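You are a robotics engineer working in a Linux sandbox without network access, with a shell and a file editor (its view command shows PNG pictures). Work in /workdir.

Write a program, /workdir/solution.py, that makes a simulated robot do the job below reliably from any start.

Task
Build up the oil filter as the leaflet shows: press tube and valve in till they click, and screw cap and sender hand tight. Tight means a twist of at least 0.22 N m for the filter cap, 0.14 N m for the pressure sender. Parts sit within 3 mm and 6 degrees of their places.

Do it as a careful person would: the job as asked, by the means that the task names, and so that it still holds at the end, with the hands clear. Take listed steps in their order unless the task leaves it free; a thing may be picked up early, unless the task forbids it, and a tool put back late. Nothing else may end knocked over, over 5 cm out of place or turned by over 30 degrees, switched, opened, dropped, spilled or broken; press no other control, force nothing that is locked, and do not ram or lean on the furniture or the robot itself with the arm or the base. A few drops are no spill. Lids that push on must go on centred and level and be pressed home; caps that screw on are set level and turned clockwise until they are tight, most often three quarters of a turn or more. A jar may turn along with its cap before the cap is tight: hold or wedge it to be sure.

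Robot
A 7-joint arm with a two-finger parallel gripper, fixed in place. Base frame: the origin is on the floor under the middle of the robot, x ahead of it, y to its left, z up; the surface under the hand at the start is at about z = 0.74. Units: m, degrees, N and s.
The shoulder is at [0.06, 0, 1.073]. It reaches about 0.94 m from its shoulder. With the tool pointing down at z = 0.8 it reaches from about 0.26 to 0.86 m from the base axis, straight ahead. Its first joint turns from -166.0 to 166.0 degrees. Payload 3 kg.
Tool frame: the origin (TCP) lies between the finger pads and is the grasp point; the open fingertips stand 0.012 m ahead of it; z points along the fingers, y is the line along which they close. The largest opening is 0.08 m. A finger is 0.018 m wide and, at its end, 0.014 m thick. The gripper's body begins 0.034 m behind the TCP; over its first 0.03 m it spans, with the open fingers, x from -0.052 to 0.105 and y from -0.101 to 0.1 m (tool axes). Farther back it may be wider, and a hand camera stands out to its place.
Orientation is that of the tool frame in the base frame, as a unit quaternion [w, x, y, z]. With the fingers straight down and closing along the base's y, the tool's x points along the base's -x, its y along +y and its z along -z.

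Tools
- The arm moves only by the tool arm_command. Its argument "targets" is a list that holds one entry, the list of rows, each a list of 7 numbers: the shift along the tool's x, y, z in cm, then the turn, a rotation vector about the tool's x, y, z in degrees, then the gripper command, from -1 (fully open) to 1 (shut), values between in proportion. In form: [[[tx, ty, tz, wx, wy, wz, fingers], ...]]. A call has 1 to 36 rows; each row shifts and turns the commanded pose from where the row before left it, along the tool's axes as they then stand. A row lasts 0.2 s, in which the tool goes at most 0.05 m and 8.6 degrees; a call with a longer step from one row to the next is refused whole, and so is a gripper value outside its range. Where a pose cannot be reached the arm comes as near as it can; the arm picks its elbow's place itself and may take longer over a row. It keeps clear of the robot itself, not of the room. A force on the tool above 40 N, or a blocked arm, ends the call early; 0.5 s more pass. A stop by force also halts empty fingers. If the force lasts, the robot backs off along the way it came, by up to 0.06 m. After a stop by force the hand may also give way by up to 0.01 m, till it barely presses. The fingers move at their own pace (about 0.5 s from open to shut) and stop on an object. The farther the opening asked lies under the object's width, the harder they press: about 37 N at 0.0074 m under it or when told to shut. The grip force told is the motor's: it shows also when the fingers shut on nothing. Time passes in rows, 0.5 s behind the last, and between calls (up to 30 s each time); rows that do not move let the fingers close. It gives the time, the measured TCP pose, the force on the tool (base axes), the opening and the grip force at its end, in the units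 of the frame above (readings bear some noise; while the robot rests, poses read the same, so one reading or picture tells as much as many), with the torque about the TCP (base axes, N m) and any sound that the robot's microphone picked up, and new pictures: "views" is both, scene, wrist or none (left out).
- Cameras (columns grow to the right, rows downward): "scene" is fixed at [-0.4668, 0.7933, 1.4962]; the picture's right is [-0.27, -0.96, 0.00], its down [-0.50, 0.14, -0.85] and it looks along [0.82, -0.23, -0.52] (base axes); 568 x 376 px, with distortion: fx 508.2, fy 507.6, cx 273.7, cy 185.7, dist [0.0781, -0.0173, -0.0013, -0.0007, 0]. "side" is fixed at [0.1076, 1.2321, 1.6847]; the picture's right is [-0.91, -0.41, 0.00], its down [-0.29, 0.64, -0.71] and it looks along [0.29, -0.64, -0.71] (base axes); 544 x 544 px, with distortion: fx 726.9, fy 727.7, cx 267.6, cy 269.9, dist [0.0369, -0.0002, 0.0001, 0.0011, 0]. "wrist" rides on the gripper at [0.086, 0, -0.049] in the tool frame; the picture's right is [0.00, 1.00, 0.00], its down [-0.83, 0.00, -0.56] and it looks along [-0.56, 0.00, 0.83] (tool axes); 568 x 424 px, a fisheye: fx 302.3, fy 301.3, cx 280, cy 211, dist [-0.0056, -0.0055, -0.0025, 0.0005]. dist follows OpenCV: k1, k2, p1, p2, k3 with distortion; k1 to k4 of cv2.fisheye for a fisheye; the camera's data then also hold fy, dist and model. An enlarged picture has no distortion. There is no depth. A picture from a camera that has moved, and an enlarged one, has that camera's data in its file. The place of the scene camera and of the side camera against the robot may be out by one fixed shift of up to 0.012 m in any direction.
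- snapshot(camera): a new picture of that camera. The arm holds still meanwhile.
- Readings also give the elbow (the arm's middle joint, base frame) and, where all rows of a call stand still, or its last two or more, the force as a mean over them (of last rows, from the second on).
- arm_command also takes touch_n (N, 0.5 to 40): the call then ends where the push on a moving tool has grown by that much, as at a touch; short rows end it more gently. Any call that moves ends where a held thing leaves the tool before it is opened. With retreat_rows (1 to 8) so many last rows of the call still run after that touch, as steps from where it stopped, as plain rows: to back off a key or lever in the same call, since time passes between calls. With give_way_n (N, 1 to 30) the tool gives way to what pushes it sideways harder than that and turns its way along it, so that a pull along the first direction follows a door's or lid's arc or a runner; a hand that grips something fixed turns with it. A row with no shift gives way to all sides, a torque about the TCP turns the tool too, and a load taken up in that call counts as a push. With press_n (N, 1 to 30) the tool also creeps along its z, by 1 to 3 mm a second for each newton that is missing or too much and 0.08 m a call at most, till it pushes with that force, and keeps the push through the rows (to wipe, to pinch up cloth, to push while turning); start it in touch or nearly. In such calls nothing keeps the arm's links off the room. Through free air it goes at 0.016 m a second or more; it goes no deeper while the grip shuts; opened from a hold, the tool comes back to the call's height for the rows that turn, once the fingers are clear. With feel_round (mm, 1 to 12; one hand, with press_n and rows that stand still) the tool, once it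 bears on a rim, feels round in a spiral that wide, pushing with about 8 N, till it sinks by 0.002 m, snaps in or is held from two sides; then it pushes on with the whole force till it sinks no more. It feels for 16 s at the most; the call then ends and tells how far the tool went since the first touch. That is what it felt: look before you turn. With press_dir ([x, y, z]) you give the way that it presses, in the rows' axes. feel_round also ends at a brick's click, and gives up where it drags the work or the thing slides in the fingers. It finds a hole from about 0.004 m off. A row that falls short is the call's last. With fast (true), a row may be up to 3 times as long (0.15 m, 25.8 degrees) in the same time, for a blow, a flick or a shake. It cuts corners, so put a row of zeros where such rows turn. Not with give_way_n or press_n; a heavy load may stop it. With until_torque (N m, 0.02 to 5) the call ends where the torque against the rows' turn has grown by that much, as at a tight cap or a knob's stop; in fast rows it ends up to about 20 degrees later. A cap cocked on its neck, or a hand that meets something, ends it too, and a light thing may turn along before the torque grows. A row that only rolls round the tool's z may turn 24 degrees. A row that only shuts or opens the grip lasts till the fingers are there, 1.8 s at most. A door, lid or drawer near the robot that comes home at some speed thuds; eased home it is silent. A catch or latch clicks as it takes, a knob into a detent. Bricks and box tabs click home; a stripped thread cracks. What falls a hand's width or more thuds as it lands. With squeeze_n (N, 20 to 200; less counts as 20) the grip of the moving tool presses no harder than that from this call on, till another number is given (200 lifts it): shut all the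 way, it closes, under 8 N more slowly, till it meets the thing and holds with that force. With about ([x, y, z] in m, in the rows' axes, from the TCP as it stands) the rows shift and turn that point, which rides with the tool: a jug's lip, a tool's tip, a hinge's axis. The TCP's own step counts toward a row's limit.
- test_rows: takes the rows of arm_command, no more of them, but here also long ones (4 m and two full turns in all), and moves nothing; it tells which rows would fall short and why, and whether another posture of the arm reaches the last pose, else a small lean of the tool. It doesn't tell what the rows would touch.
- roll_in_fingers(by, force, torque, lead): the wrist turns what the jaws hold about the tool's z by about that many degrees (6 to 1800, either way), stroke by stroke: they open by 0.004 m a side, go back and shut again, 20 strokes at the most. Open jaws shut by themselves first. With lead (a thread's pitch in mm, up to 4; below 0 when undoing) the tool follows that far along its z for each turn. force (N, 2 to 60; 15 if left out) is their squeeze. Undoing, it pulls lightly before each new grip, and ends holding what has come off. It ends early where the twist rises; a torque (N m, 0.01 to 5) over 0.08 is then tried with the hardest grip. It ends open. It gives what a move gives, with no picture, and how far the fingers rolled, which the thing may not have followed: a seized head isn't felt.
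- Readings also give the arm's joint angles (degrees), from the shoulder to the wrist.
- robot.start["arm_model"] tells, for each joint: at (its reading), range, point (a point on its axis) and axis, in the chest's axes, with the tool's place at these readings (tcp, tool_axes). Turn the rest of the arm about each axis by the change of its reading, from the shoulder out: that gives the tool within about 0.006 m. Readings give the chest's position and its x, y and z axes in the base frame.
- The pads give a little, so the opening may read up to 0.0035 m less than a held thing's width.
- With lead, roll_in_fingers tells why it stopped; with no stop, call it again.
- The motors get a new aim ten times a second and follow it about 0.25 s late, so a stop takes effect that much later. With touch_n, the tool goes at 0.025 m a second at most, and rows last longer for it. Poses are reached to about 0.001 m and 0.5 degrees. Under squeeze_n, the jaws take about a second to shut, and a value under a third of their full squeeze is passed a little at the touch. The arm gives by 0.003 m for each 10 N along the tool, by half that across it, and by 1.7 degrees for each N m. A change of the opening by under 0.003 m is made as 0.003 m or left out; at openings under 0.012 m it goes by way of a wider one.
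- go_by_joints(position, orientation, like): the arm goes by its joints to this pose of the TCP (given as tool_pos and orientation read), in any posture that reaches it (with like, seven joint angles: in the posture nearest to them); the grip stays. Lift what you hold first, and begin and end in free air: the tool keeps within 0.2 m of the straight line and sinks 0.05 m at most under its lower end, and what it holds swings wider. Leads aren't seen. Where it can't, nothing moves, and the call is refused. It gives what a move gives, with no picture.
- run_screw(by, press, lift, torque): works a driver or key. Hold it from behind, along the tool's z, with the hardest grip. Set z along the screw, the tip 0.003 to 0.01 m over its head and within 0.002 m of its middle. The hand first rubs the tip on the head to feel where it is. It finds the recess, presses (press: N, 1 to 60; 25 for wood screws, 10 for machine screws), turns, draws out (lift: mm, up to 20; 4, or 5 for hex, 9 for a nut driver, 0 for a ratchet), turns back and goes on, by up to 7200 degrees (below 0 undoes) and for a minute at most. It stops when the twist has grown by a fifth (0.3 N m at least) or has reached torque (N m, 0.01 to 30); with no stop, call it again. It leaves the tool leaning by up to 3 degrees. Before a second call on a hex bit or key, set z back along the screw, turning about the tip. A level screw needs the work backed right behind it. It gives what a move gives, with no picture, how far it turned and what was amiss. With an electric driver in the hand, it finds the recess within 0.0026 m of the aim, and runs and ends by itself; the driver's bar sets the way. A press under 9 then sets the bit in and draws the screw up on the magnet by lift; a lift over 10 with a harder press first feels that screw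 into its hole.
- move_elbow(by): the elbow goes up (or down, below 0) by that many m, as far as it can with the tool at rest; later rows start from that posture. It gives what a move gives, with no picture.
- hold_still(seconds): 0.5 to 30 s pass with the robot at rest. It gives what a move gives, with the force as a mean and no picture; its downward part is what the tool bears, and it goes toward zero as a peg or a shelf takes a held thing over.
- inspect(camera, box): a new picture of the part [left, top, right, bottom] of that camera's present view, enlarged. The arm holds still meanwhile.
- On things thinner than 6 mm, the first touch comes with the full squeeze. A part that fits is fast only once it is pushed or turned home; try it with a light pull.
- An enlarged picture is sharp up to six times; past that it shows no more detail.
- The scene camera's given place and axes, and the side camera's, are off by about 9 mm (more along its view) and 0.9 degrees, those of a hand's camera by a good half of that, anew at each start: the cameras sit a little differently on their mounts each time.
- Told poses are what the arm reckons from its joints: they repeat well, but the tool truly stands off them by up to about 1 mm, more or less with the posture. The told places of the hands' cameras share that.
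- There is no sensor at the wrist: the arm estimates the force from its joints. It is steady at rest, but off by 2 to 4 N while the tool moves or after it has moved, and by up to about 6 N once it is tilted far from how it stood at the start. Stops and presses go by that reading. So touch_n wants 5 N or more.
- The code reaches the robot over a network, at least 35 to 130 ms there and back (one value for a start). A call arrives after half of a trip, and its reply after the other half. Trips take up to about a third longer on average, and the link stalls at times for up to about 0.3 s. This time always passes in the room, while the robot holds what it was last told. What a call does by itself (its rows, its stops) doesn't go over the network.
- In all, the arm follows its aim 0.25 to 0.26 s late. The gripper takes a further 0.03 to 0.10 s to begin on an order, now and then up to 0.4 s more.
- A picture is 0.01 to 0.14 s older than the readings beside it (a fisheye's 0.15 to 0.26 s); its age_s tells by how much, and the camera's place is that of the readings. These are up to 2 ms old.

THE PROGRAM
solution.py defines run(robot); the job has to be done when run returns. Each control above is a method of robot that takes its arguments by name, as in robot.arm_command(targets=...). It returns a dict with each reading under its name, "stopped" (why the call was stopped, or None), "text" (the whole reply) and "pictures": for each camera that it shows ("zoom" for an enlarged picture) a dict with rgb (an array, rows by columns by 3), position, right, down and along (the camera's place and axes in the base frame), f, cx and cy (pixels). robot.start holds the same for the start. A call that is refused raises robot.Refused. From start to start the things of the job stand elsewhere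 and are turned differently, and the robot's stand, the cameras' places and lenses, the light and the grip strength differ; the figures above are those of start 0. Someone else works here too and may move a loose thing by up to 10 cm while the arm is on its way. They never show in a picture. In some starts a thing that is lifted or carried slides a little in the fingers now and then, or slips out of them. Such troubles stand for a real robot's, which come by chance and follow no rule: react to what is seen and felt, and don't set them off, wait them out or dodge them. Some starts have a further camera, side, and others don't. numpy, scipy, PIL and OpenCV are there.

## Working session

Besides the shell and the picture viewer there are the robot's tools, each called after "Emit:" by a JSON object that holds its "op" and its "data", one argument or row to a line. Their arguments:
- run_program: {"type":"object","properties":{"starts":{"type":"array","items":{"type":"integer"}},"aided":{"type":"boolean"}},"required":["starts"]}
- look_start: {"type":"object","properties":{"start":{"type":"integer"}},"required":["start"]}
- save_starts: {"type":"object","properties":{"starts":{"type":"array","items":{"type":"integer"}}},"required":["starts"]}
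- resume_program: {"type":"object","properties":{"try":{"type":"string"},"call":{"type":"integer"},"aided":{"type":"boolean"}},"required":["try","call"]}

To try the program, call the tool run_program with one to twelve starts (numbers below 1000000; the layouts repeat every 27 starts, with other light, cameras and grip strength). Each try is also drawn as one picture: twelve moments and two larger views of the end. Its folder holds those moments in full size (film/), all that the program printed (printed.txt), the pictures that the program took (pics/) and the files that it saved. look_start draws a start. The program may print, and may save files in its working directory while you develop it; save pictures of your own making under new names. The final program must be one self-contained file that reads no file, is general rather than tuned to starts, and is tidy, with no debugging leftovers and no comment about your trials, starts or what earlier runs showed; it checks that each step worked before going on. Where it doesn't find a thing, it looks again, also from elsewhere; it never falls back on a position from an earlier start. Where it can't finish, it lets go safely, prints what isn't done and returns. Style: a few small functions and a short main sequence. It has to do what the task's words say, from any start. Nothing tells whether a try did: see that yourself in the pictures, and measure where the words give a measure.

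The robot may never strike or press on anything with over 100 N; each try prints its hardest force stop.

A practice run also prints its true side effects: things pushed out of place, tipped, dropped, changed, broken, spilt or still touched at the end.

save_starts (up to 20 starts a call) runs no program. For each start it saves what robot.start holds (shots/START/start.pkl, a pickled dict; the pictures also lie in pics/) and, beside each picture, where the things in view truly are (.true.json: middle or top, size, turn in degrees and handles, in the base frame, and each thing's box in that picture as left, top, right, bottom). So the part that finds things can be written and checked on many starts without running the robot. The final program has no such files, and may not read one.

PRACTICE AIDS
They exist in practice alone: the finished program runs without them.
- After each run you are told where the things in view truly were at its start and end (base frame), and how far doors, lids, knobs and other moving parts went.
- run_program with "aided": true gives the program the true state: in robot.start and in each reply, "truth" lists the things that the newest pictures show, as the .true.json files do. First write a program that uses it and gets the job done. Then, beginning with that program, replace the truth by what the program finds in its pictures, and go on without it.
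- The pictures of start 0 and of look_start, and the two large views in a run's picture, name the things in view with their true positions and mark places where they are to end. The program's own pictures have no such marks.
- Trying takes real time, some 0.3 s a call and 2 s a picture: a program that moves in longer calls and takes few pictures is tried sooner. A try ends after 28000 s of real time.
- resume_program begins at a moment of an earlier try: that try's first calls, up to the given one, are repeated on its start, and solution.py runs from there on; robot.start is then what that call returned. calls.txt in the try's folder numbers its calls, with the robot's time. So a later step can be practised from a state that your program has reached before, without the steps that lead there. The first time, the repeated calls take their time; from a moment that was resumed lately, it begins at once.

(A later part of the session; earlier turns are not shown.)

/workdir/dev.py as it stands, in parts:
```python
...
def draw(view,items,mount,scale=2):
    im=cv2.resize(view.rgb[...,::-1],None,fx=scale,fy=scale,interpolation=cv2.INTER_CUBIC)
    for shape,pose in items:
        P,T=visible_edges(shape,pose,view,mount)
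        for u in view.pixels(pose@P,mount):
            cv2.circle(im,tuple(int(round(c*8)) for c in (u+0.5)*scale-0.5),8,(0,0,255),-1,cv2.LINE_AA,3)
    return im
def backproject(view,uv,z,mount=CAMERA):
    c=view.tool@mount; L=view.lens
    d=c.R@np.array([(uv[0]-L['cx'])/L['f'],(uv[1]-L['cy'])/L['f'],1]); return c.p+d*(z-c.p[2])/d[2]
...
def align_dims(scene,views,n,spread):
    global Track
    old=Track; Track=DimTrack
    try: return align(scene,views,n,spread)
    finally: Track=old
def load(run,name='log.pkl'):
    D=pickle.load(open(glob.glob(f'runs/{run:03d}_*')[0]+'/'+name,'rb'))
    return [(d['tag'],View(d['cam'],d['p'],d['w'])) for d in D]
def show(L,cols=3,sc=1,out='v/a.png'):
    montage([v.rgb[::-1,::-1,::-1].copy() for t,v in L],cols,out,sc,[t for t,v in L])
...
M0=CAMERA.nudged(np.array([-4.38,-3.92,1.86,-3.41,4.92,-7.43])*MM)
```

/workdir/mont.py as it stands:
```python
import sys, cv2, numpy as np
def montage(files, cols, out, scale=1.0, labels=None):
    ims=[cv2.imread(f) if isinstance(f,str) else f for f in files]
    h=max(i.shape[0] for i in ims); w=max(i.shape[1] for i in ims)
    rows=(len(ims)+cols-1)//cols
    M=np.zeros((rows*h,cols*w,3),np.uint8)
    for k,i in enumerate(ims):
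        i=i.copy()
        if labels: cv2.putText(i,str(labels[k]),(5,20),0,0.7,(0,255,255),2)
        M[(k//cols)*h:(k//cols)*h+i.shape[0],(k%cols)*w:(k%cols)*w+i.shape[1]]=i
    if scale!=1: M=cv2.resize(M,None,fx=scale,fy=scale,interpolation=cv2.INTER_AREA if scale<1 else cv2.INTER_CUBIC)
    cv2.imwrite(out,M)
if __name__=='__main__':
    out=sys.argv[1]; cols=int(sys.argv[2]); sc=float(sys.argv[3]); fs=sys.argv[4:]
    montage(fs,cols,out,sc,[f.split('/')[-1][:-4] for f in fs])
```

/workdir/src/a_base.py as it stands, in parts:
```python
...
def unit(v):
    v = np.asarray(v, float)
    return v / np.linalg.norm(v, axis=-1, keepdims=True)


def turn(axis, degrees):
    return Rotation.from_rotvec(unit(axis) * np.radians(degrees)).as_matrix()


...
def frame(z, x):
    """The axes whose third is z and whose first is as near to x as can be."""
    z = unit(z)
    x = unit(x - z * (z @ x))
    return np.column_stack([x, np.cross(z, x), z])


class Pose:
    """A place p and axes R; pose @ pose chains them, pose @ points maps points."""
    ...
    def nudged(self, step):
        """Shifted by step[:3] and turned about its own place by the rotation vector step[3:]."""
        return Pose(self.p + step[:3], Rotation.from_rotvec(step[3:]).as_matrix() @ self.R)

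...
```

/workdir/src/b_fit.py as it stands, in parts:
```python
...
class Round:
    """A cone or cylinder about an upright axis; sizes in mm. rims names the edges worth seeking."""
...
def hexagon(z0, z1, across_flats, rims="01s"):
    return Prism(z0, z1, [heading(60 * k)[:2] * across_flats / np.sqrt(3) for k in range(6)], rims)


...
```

Emit:
{"op": "resume_program", "data": {
  "try": "015_start0",
  "call": 108,
  "aided": true
}}

```text
start 0: the program ran to its end; ended at 159 s after 17 calls; force stops 0; side effects: none; picture: runs/018_start0/film.png
truly, at the start (base frame, m): filter element middle [0.585, 0.54, 0.771], turned 90.0 degrees; sealing ring middle [0.565, 0.363, 0.766], turned -43.0 degrees; centre tube middle [0.615, 0.452, 0.783], turned -43.0 degrees; bypass valve middle [0.365, 0.392, 0.751], turned -59.0 degrees; filter cap middle [0.366, 0.674, 0.773], turned -95.0 degrees; pressure sender middle [0.635, 0.239, 0.751], turned -2.0 degrees; slim relay middle [0.159, 0.716, 0.763], turned -45.0 degrees; cube relay middle [0.122, 0.753, 0.763], turned -45.0 degrees; cube relay middle [0.199, 0.756, 0.763], turned -45.0 degrees
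truly, at the end (base frame, m): filter element middle [0.441, 0.491, 0.807], turned 89.0 degrees; sealing ring middle [0.442, 0.492, 0.782], turned -45.0 degrees; centre tube middle [0.442, 0.491, 0.803], turned -42.0 degrees; bypass valve middle [0.442, 0.491, 0.842], turned -59.0 degrees; filter cap middle [0.366, 0.674, 0.773], turned -95.0 degrees; pressure sender middle [0.635, 0.239, 0.751], turned -2.0 degrees; parts board middle [0.592, 0.392, 0.752], turned -43.0 degrees; leaflet middle [0.685, 0.706, 0.873], turned -45.0 degrees; slim relay middle [0.159, 0.716, 0.763], turned -45.0 degrees; cube relay middle [0.199, 0.756, 0.763], turned -45.0 degrees; fuse puller middle [0.238, 0.795, 0.765], turned -45.0 degrees; relay carrier middle [0.18, 0.774, 0.748], turned -45.0 degrees; cube relay middle [0.122, 0.753, 0.763], turned -45.0 degrees; slim relay middle [0.162, 0.793, 0.763], turned -45.0 degrees; cube relay middle [0.202, 0.832, 0.763], turned -45.0 degrees
start keys ['stopped', 'text', 't', 'tool_pos', 'orientation', 'force', 'wrist_torque', 'width', 'grasp_force', 'joint angles', 'elbow', 'chest position', 'chest axes', 'taken', 'truth', 'pictures', 'arm_model'] ['side']
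None [0.442, 0.492, 0.846] 1 -43.0
None [0.442, 0.492, 0.846] 1 -43.0
None [0.442, 0.492, 0.846] 1 -43.0
None [0.442, 0.492, 0.846] 1 -43.0
None [0.442, 0.492, 0.846] 1 -43.0
None [0.442, 0.492, 0.782] 0 -45.0
None [0.442, 0.492, 0.782] 0 -45.0
```

```bash
cd /workdir && python -c "
exec(open('dev.py').read())
L=load(7); print([t for t,v in L])
L2=[x for x in L if x[0] in ('sender','cap')]+load(18)
show(L2,4,0.7)
"
```

```text
['board', 'board', 'board', 'board', 'valve', 'valve', 'valve', 'sender', 'sender', 'sender', 'cap', 'cap', 'cap', 'cap', 'element', 'element', 'element', 'tube', 'tube_grip', 'tube_held', 'tube_over', 'tube_in']
```

View /workdir/v/a.png

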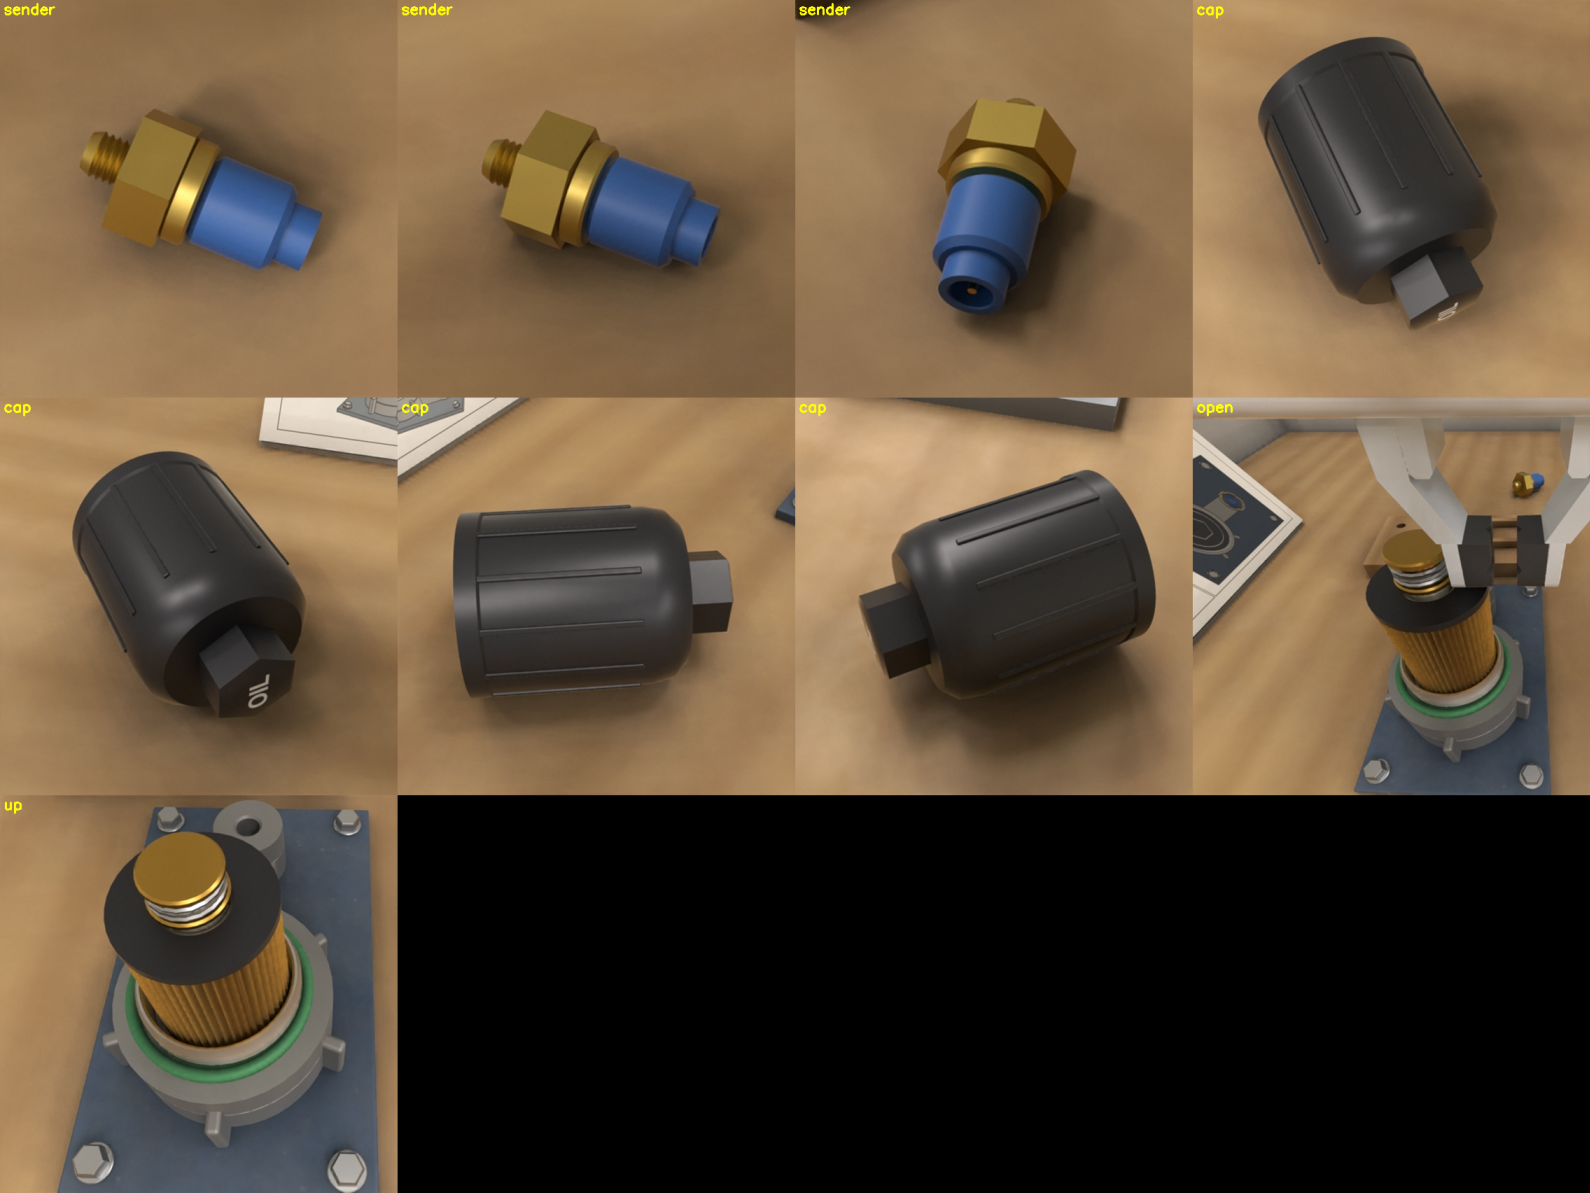

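```bash
cd /workdir && cat > g3.py <<'EOF'
exec(open('dev.py').read())
L=load(7)
def V(tag): return [v for t,v in L if t==tag]
def bp(v,u,w,z,sc=0.7): return backproject(v,(567-u/sc,567-w/sc),z,M0)
c=V('cap'); s=V('sender')
print('cap',bp(c[2],455-398,600-398,0.773)*1000,bp(c[2],732-398,592-398,0.773)*1000)
print('sender',bp(s[0],85,152,0.752)*1000,bp(s[0],312,240,0.749)*1000)
show([x for x in L if x[0] in ('board','valve','element','tube_held')],4,0.7)
EOF
python g3.py
```

```text
cap [372.25 725.5  773.  ] [359.54 624.97 773.  ]
sender [635.43 264.01 752.  ] [634.71 214.4  749.  ]
```

View /workdir/v/a.png

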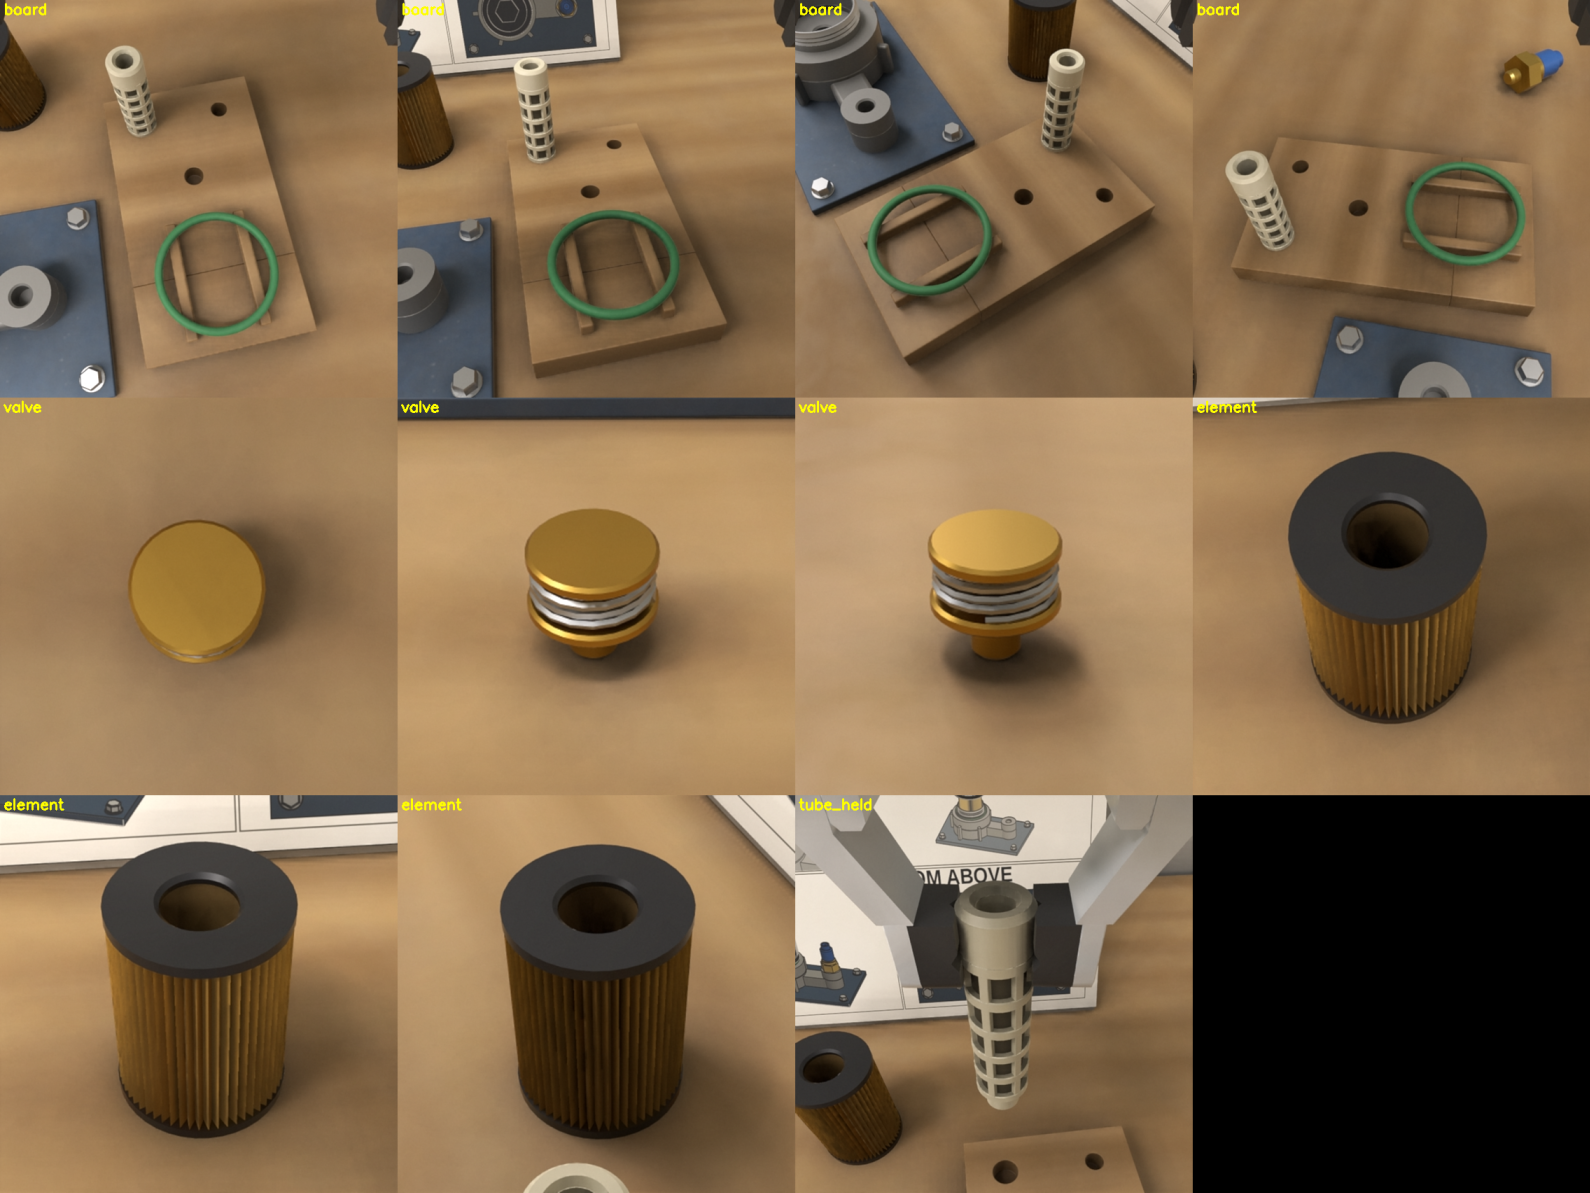

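```bash
cd /workdir && cat > g3.py <<'EOF'
exec(open('dev.py').read())
L=load(7)
def V(tag): return [v for t,v in L if t==tag]
import collections
S=collections.defaultdict(set)
for k in range(27):
    for f in glob.glob(f'shots/{k}/pics/*.true.json'):
        for t in json.load(open(f))['things']:
            if t['name'].split()[0] in ('filter','sealing','centre','bypass','pressure','parts','leaflet'): S[t['name']].add(tuple(t['size']))
print(dict(S))
def fit(name,mk,d0,pose0,views,spread=0.003,ds=2.0):
    d0=np.array(d0,float); n=len(d0)
    for it in range(2):
        def scene(x): return mk(d0+x[6:]*ds),pose0.nudged(x[:6]*[.003,.003,.003,.05,.05,.15]),M0
        x,sc=align_dims(scene,views,6+n,spread); d0=d0+x[6:]*ds; pose0=scene(x)[1]; spread=0.001
    print(name,'score %.2f'%sc,'dims',d0,'pose',pose0.p*1000,pose0.z,'x',pose0.R[:,0])
    return [draw(v,[(mk(d0),pose0)],M0,1)[::-1,::-1].copy() for v in views]
out=[]
ax=unit([359.54-372.25,624.97-725.5,0])
cap=lambda d:[Round(0,d[0],d[1],rims='01s'),Round(d[0],d[2],d[3],rims='s'),Round(d[2],d[4],d[3],d[5],rims=''),Round(d[4],d[6],d[5],d[7],rims='1'),hexagon(d[6],93,d[8])]
best=None
for roll in (0,20,40):
    out2=fit('cap%d'%roll,cap,[8,33.5,64,32,72,30.5,79,24,24],Pose(np.array([0.366,0.674,0.7731])-0.0465*ax,frame(ax,Z)@turn(Z,roll)),V('cap'))
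    if roll==20: out+=out2
ax=unit([-0.03,-1,-0.1])
snd=lambda d:[Round(0,d[0],d[1],rims='0s'),hexagon(d[0],d[2],24),Round(d[2],d[3],d[4],rims='1s'),Round(d[3],d[5],d[6],rims='1s'),Round(d[5],49,d[7],rims='1s')]
out+=fit('sender',snd,[9,4.5,21,26,10.5,41,9.5,6.2],Pose(np.array([0.635,0.239,0.751])-0.0245*ax,frame(ax,Z)@turn(Z,30)),V('sender'),0.002,1)
vl=lambda d:[Round(0,d[0],d[1],rims='0s'),Round(d[0],d[2],d[3],rims='01s'),Round(d[2],d[4],10,rims=''),Round(d[4],21.5,d[5],rims='01s')]
out+=fit('valve',vl,[9,4.5,11,11,19,11],Pose([0.365,0.392,0.7396]),V('valve'),0.001,1)
el=lambda d:[Round(0,3,d[0],rims='0'),Round(3,d[1],d[2],rims='s'),Round(d[1],62,d[0],bore=d[3],rims='01sb')]
out+=fit('element',el,[23,59,22.5,10.5],Pose([0.585,0.54,0.7396]),V('element'),0.001,1)
montage(out,5,'v/a.png',0.62)
EOF
python g3.py
```

```text
{'filter element': {(0.046, 0.046, 0.062)}, 'sealing ring': {(0.064, 0.064, 0.004)}, 'centre tube': {(0.018, 0.018, 0.074)}, 'bypass valve': {(0.022, 0.022, 0.022)}, 'filter cap': {(0.067, 0.067, 0.093)}, 'pressure sender': {(0.028, 0.024, 0.049)}, 'parts board': {(0.09, 0.158, 0.024)}}
cap0 score 0.84 dims [ 8.54 33.11 64.   32.39 72.   30.5  77.   25.84 26.92] pose [369.12 721.17 773.32] [-0.08 -1.   -0.01] x [-0.   -0.01  1.  ]
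cap20 score 0.84 dims [ 8.54 33.11 64.   32.39 72.   30.5  77.   25.84 26.92] pose [369.12 721.16 773.32] [-0.08 -1.   -0.01] x [-0.   -0.01  1.  ]
cap40 score 0.84 dims [ 8.54 33.11 64.   32.39 72.   30.5  77.   25.84 26.92] pose [369.12 721.16 773.32] [-0.08 -1.   -0.01] x [-0.87  0.07  0.5 ]Traceback (most recent call last):
  File "/workdir/g3.py", line 27, in <module>
    out+=fit('sender',snd,[9,4.5,21,26,10.5,41,9.5,6.2],Pose(np.array([0.635,0.239,0.751])-0.0245*ax,frame(ax,Z)@turn(Z,30)),V('sender'),0.002,1)
         ~~~^^^^^^^^^^^^^^^^^^^^^^^^^^^^^^^^^^^^^^^^^^^^^^^^^^^^^^^^^^^^^^^^^^^^^^^^^^^^^^^^^^^^^^^^^^^^^^^^^^^^^^^^^^^^^^^^^^^^^^^^^^^^^^^^^^^^^
  File "/workdir/g3.py", line 15, in fit
    x,sc=align_dims(scene,views,6+n,spread); d0=d0+x[6:]*ds; pose0=scene(x)[1]; spread=0.001
         ~~~~~~~~~~^^^^^^^^^^^^^^^^^^^^^^^^
  File "<string>", line 38, in align_dims
  File "<string>", line 158, in align
  File "<string>", line 30, in __init__
IndexError: boolean index did not match indexed array along axis 0; size of axis is 330 but size of corresponding boolean axis is 332
```

View /workdir/v/a.png

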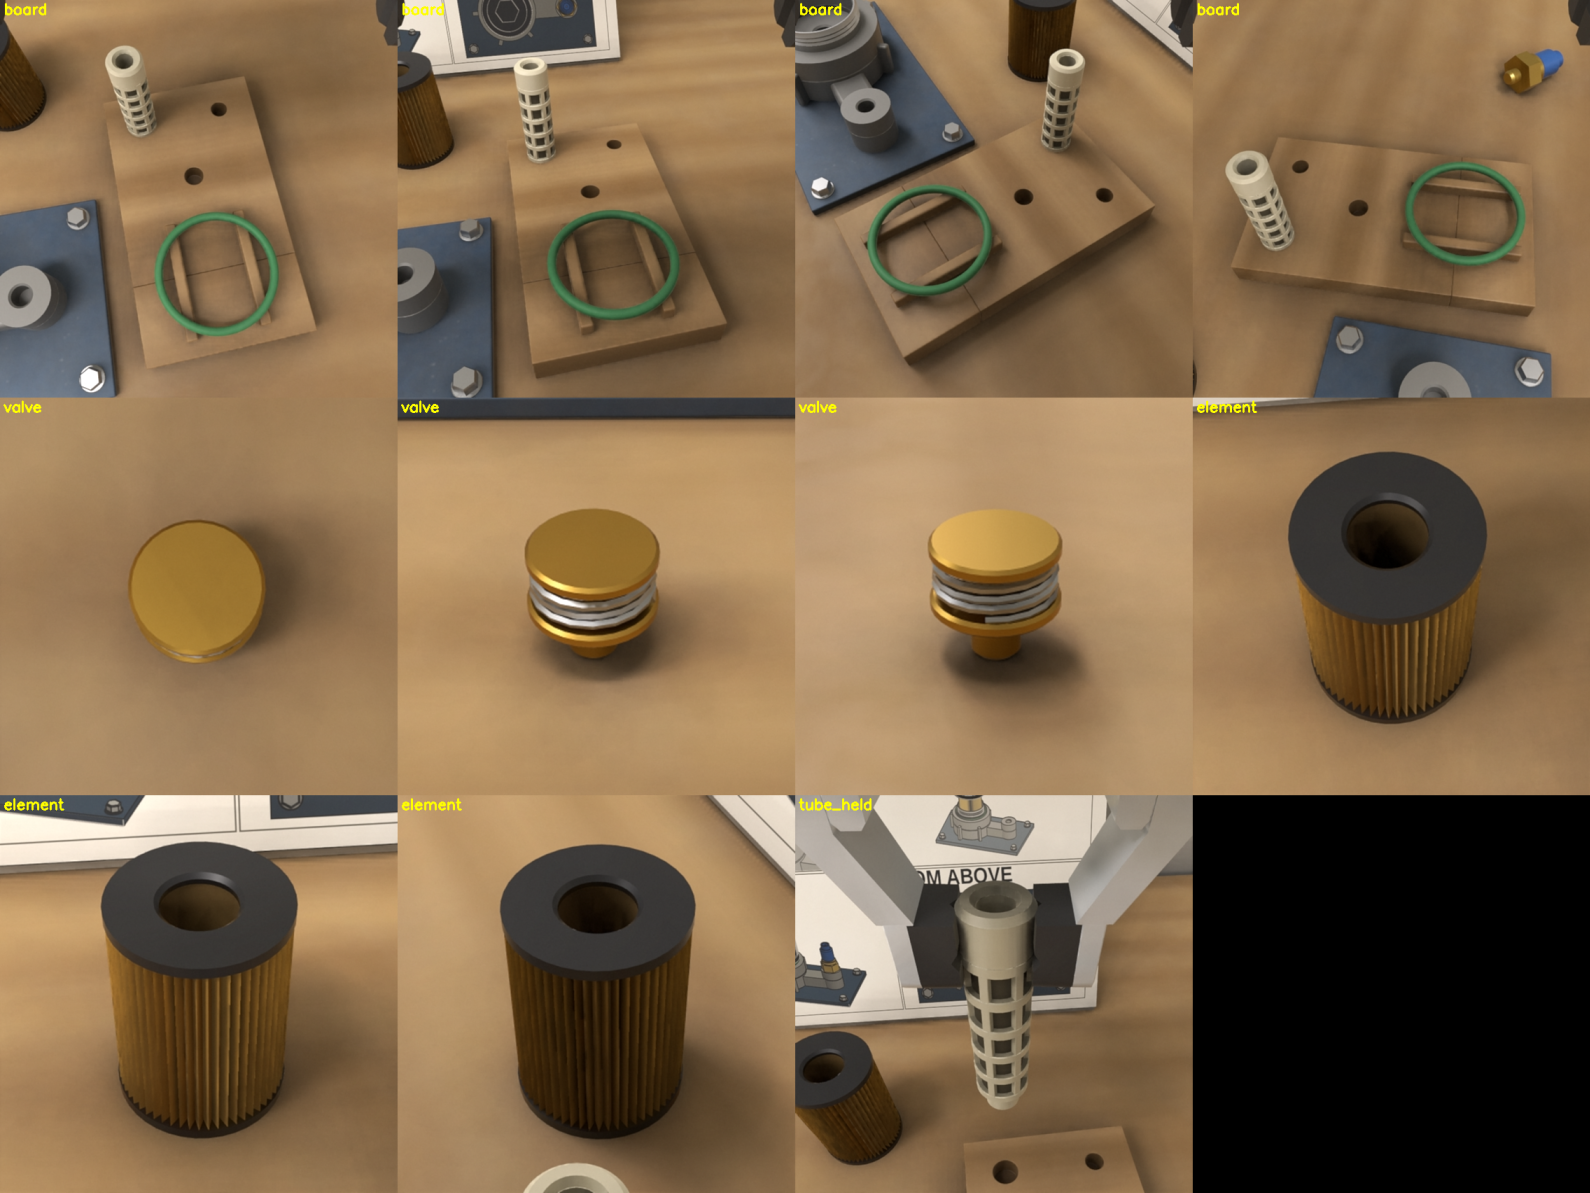

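```bash
cd /workdir && sed -i 's/d0=np.array(d0,float); n=len(d0)/d0=np.array(d0,float)+np.random.RandomState(0).rand(len(d0))*0.1; n=len(d0)/; s/for roll in (0,20,40)/for roll in (20,)/' g3.py && python g3.py
```

```text
{'filter element': {(0.046, 0.046, 0.062)}, 'sealing ring': {(0.064, 0.064, 0.004)}, 'centre tube': {(0.018, 0.018, 0.074)}, 'bypass valve': {(0.022, 0.022, 0.022)}, 'filter cap': {(0.067, 0.067, 0.093)}, 'pressure sender': {(0.028, 0.024, 0.049)}, 'parts board': {(0.09, 0.158, 0.024)}}
cap20 score 0.84 dims [ 8.54 33.11 64.06 32.39 72.04 30.56 77.   25.84 26.92] pose [369.12 721.17 773.33] [-0.08 -1.   -0.01] x [-0.   -0.01  1.  ]
sender score 0.85 dims [ 9.18  1.99 20.22 25.18 10.26 43.03  9.45  6.46] pose [635.41 263.57 753.82] [-0.02 -0.99 -0.11] x [-0.5  -0.09  0.86]
valve score 0.76 dims [12.58  3.58 12.58 10.69 17.99 10.67] pose [364.72 392.95 739.64] [-0.02 -0.04  1.  ] x [ 1.   -0.    0.02]
element score 0.75 dims [22.74 58.95 22.43  8.35] pose [584.95 540.06 739.51] [-0. -0.  1.] x [ 1. -0.  0.]
```

View /workdir/v/a.png

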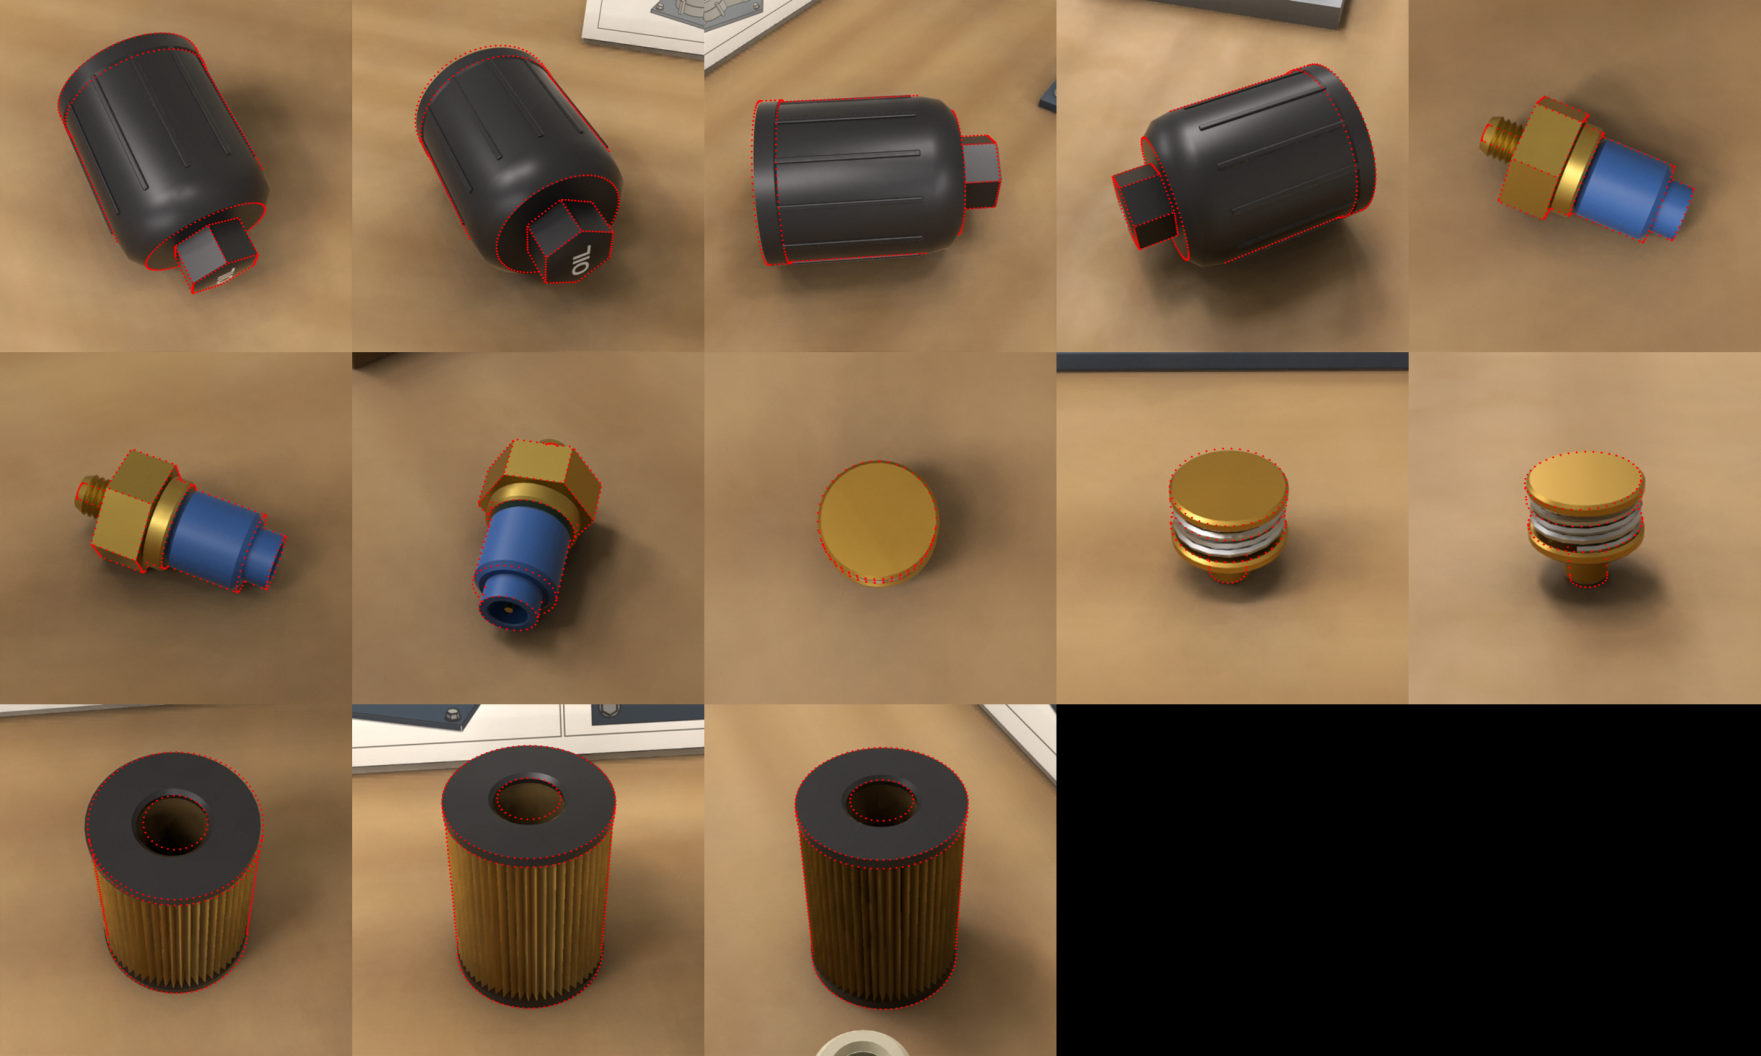

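```bash
cd /workdir && python -c "
from mont import *
import glob
fs=[glob.glob(f'shots/{k}/pics/*scene.png')[0] for k in range(27)]
montage(fs[:15],3,'v/a.png',1.0,list(range(15)))
montage(fs[15:],3,'v/b.png',1.0,list(range(15,27)))
"
```

```text
(no output)
```

View /workdir/v/a.png

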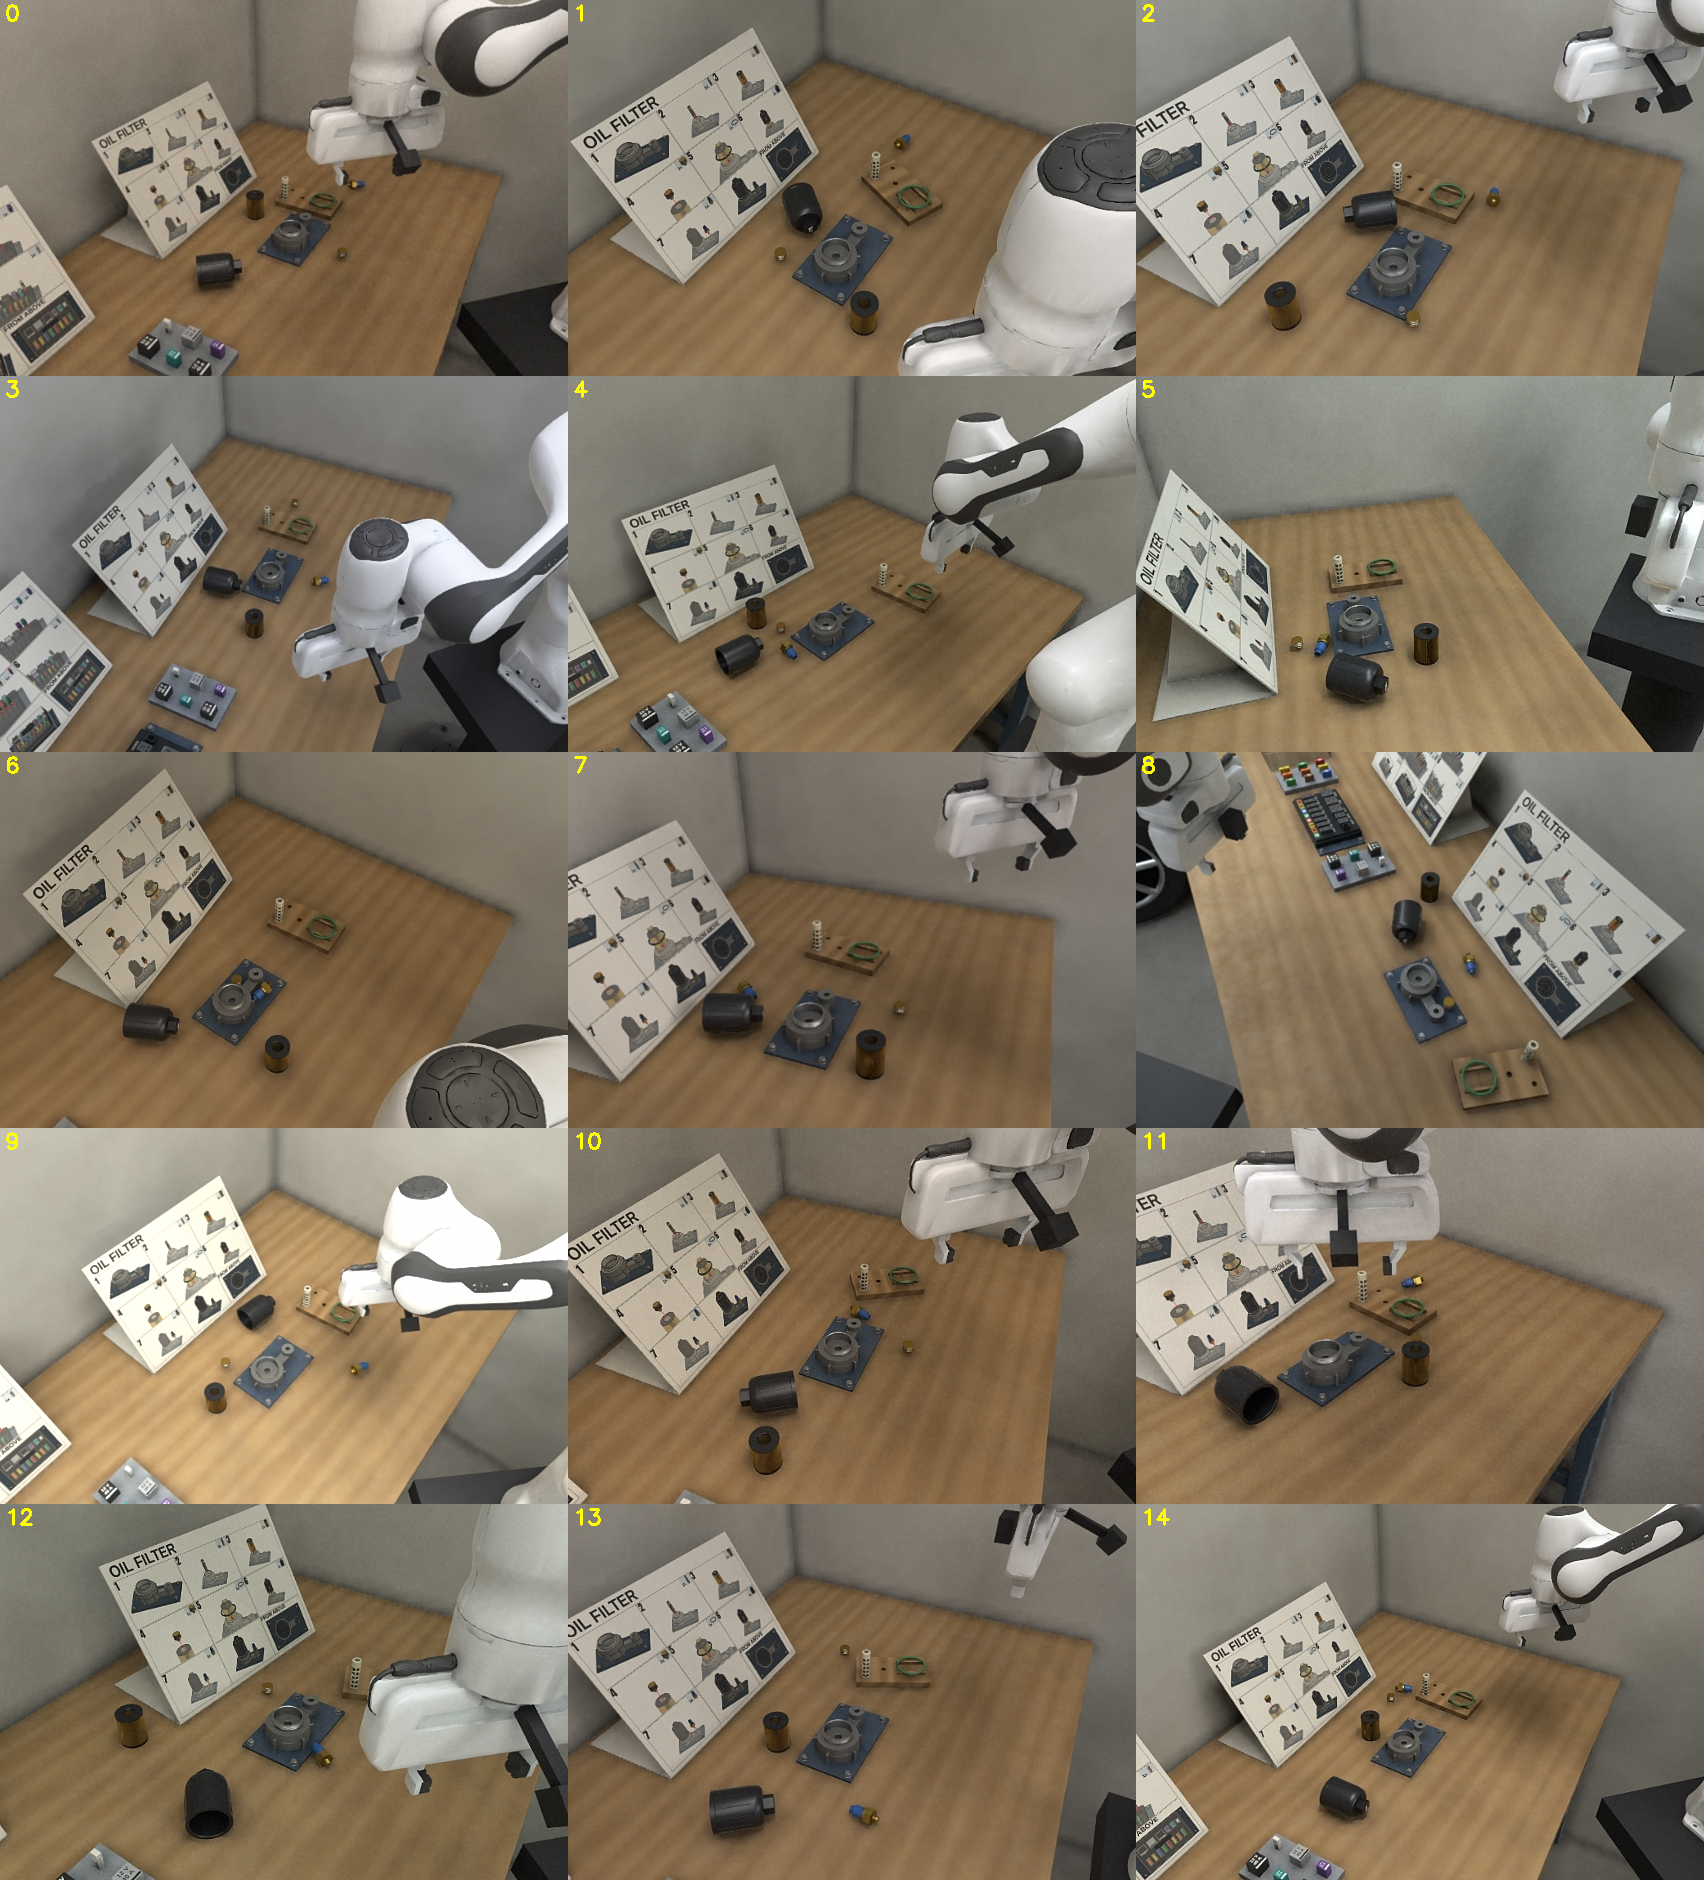

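```bash
cd /workdir && cat g2.py; cat > g4.py <<'EOF'
import json,glob,numpy as np,pickle
for k in range(27):
    T={}
    for f in glob.glob(f'shots/{k}/pics/*.true.json'):
        for t in json.load(open(f))['things']: T[t['name']]=t
    s=pickle.load(open(f'shots/{k}/start.pkl','rb'))
    print(k,np.round(s['tool_pos'],2),' '.join('%s(%d,%d,%d t%d)'%(n.split()[-1][:4],*[round(c*1000) for c in T[n]['centre']],T[n]['tilt']) for n in ('centre tube','filter element','bypass valve','sealing ring','filter cap','pressure sender') if n in T))
print(json.load(open(glob.glob('shots/0/pics/*wrist.json')[0])))
EOF
python g4.py
```

```text
exec(open('dev.py').read())
D=[d for d in pickle.load(open('runs/005_start0/geo.pkl','rb')) if d['tag']=='hand']
class FV(View):
    def __init__(s,d):
        c=d['cam']; s.lens=c; s.rgb=c['rgb']; s.width=0.08
        s.cam=Pose(c['position'],np.column_stack([c['right'],c['down'],c['along']]))
        w,x,y,z=d['q']; s.hand=Pose(d['p'],Rotation.from_quat([x,y,z,w]).as_matrix())
        s.soft=cv2.GaussianBlur(np.log(s.rgb.astype(np.float32)+25),(0,0),0.9)
# hand-picked points are replaced by an overlay that is adjusted by eye
def wire(im,v,shape,pose,off,sc,col=(0,0,255)):
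    for pc in shape:
        for P,T in pc.edges(pose.inv@v.cam.p):
            for u in lens_pixels(v.lens,v.cam.inv@(pose@P))+off:
                cv2.circle(im,tuple(int(round(c*8)) for c in (u+0.5)*sc-0.5),6,col,-1,cv2.LINE_AA,3)
ims=[]
import sys
for k,off in ((11,OFF:=np.array([float(sys.argv[1]),float(sys.argv[2])])),(7,OFF),(1,OFF),(9,OFF)):
    v=FV(D[k]); sc=1.7; im=cv2.resize(v.rgb[...,::-1],None,fx=sc,fy=sc,interpolation=cv2.INTER_CUBIC)
    wire(im,v,[block(-9,9,40,54,-8,12,'01s'),block(-9,9,-54,-40,-8,12,'01s')],v.hand,off,sc,(0,255,0))
    wire(im,v,[block(-18,18,-100,100,-36,-34,'1'),block(-52,-27,-15,15,-82,-44,'01s'),Round(-150,-108,44,rims='1')],v.hand,off,sc)
    wire(im,v,[block(-12.5,12.5,-12.5,12.5,-26,-1,'01s')],v.hand@CAMERA,off,sc,(255,0,0))
    ims.append(im)
montage(ims,2,'v/a.png')
0 [0.14 0.46 1.1 ] tube(615,452,783 t0) elem(585,540,771 t0) valv(365,392,751 t0) ring(565,363,766 t0) cap(366,674,773 t90) send(635,239,751 t96)
1 [0.11 0.37 1.04] tube(679,333,783 t0) elem(357,433,771 t0) valv(518,553,751 t0) ring(597,272,766 t0) cap(597,496,773 t90) send(783,242,751 t96)
2 [0.43 0.22 1.02] tube(652,496,783 t0) elem(420,742,771 t0) valv(351,555,751 t0) ring(598,410,766 t0) cap(589,569,773 t90) send(581,319,751 t96)
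3 [0.03 0.54 1.08] tube(721,422,783 t0) elem(374,585,771 t0) valv(784,304,751 t0) ring(668,335,766 t0) cap(530,615,773 t90) send(460,366,751 t96)
4 [ 0.39 -0.15  1.01] tube(625,-245,783 t0) elem(762,66,771 t0) valv(697,47,751 t0) ring(530,-281,766 t0) cap(683,171,773 t90) send(630,84,751 t96)
5 [0.06 0.47 1.06] tube(683,346,783 t0) elem(404,445,771 t0) valv(626,548,751 t0) ring(629,260,766 t0) cap(455,579,773 t90) send(584,526,751 t96)
6 [-0.05  0.49  1.07] tube(616,463,783 t0) elem(280,530,771 t0) valv(461,581,757 t0) ring(569,373,766 t0) cap(383,750,773 t90) send(429,534,757 t96)
7 [0.41 0.24 1.05] tube(745,380,783 t0) elem(403,433,771 t0) valv(501,322,751 t0) ring(681,300,766 t0) cap(587,597,773 t90) send(669,555,751 t96)
8 [0.05 0.5  1.04] tube(650,443,783 t0) elem(346,788,771 t0) valv(480,503,757 t0) ring(576,373,766 t0) cap(333,658,773 t90) send(496,619,751 t96)
9 [0.39 0.26 1.03] tube(646,365,783 t0) elem(385,614,771 t0) valv(489,588,751 t0) ring(601,274,766 t0) cap(628,493,773 t90) send(438,270,751 t96)
10 [0.31 0.46 1.1 ] tube(686,432,783 t0) elem(353,745,771 t0) valv(485,424,751 t0) ring(687,330,766 t0) cap(457,713,773 t90) send(618,470,751 t96)
11 [0.34 0.44 1.04] tube(721,422,783 t0) elem(487,343,771 t0) valv(573,331,751 t0) ring(668,335,766 t0) cap(446,615,773 t90) send(794,311,751 t96)
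12 [0.07 0.42 1.04] tube(542,335,783 t0) elem(495,756,771 t0) valv(574,502,751 t0) ring(526,235,766 t0) cap(306,645,773 t90) send(379,448,752 t91)
13 [ 0.38 -0.18  1.07] tube(649,-223,783 t0) elem(718,20,771 t0) valv(733,-294,751 t0) ring(570,-288,766 t0) cap(673,187,773 t90) send(505,100,751 t96)
14 [0.43 0.27 1.  ] tube(599,486,783 t0) elem(491,661,771 t0) valv(613,581,751 t0) ring(542,402,766 t0) cap(272,755,773 t90) send(647,536,751 t96)
15 [0.11 0.36 1.1 ] tube(654,464,783 t0) elem(320,600,771 t0) valv(731,520,751 t0) ring(638,364,766 t0) cap(599,603,773 t90) send(468,381,751 t96)
16 [0.44 0.1  1.08] tube(700,325,783 t0) elem(238,489,771 t0) valv(563,503,751 t0) ring(626,255,766 t0) cap(391,287,773 t90) send(805,249,751 t96)
17 [0.41 0.27 1.09] tube(727,398,783 t0) elem(480,699,771 t0) valv(649,524,751 t0) ring(668,315,766 t0) cap(516,573,773 t90) send(760,178,751 t96)
18 [0.51 0.01 1.1 ] tube(614,429,783 t0) elem(599,609,771 t0) valv(462,677,751 t0) ring(568,338,766 t0) cap(331,421,773 t90) send(516,438,751 t96)
19 [0.42 0.25 1.07] tube(642,487,783 t0) elem(400,754,771 t0) valv(508,597,751 t90) ring(552,440,766 t0) cap(350,513,773 t90) send(478,667,751 t96)
20 [ 0.45 -0.06  1.  ] tube(635,-203,783 t0) elem(707,194,771 t0) valv(679,85,751 t0) ring(537,-176,766 t0) cap(581,158,773 t90) send(454,-28,751 t96)
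21 [-0.01  0.48  1.05] tube(681,494,783 t0) elem(599,600,771 t0) valv(690,313,751 t0) ring(639,401,766 t0) cap(363,718,773 t90) send(386,452,751 t96)
22 [0.25 0.36 1.  ] tube(597,401,783 t0) elem(418,725,771 t0) valv(481,528,757 t0) ring(576,301,766 t0) cap(227,396,773 t90) send(640,481,751 t96)
23 [ 0.49 -0.05  1.08] tube(609,-263,783 t0) elem(739,-104,771 t0) valv(756,71,751 t0) ring(507,-257,766 t0) cap(468,-29,773 t90) send(515,58,751 t96)
24 [0.44 0.21 1.08] tube(616,374,783 t0) elem(289,466,771 t0) valv(332,535,751 t0) ring(596,275,766 t0) cap(489,621,773 t90) send(733,393,751 t96)
25 [0.06 0.54 1.05] tube(523,478,783 t0) elem(300,541,771 t0) valv(553,664,751 t0) ring(495,380,766 t0) cap(461,693,773 t90) send(467,587,757 t96)
26 [0.47 0.11 1.01] tube(579,382,783 t0) elem(577,492,771 t0) valv(535,552,751 t0) ring(546,285,766 t0) cap(373,611,773 t90) send(690,393,751 t96)
{'position': [0.0546, 0.4624, 1.1522], 'right': [-0.001, 1.0, -0.0012], 'down': [0.8282, 0.0014, 0.5604], 'along': [0.5605, -0.0004, -0.8282], 'f': 302.3, 'cx': 280.0, 'cy': 211.0, 'fy': 301.3, 'dist': [-0.0056, -0.0055, -0.0025, 0.0005], 'model': 'fisheye', 'age_s': 0.179}
```

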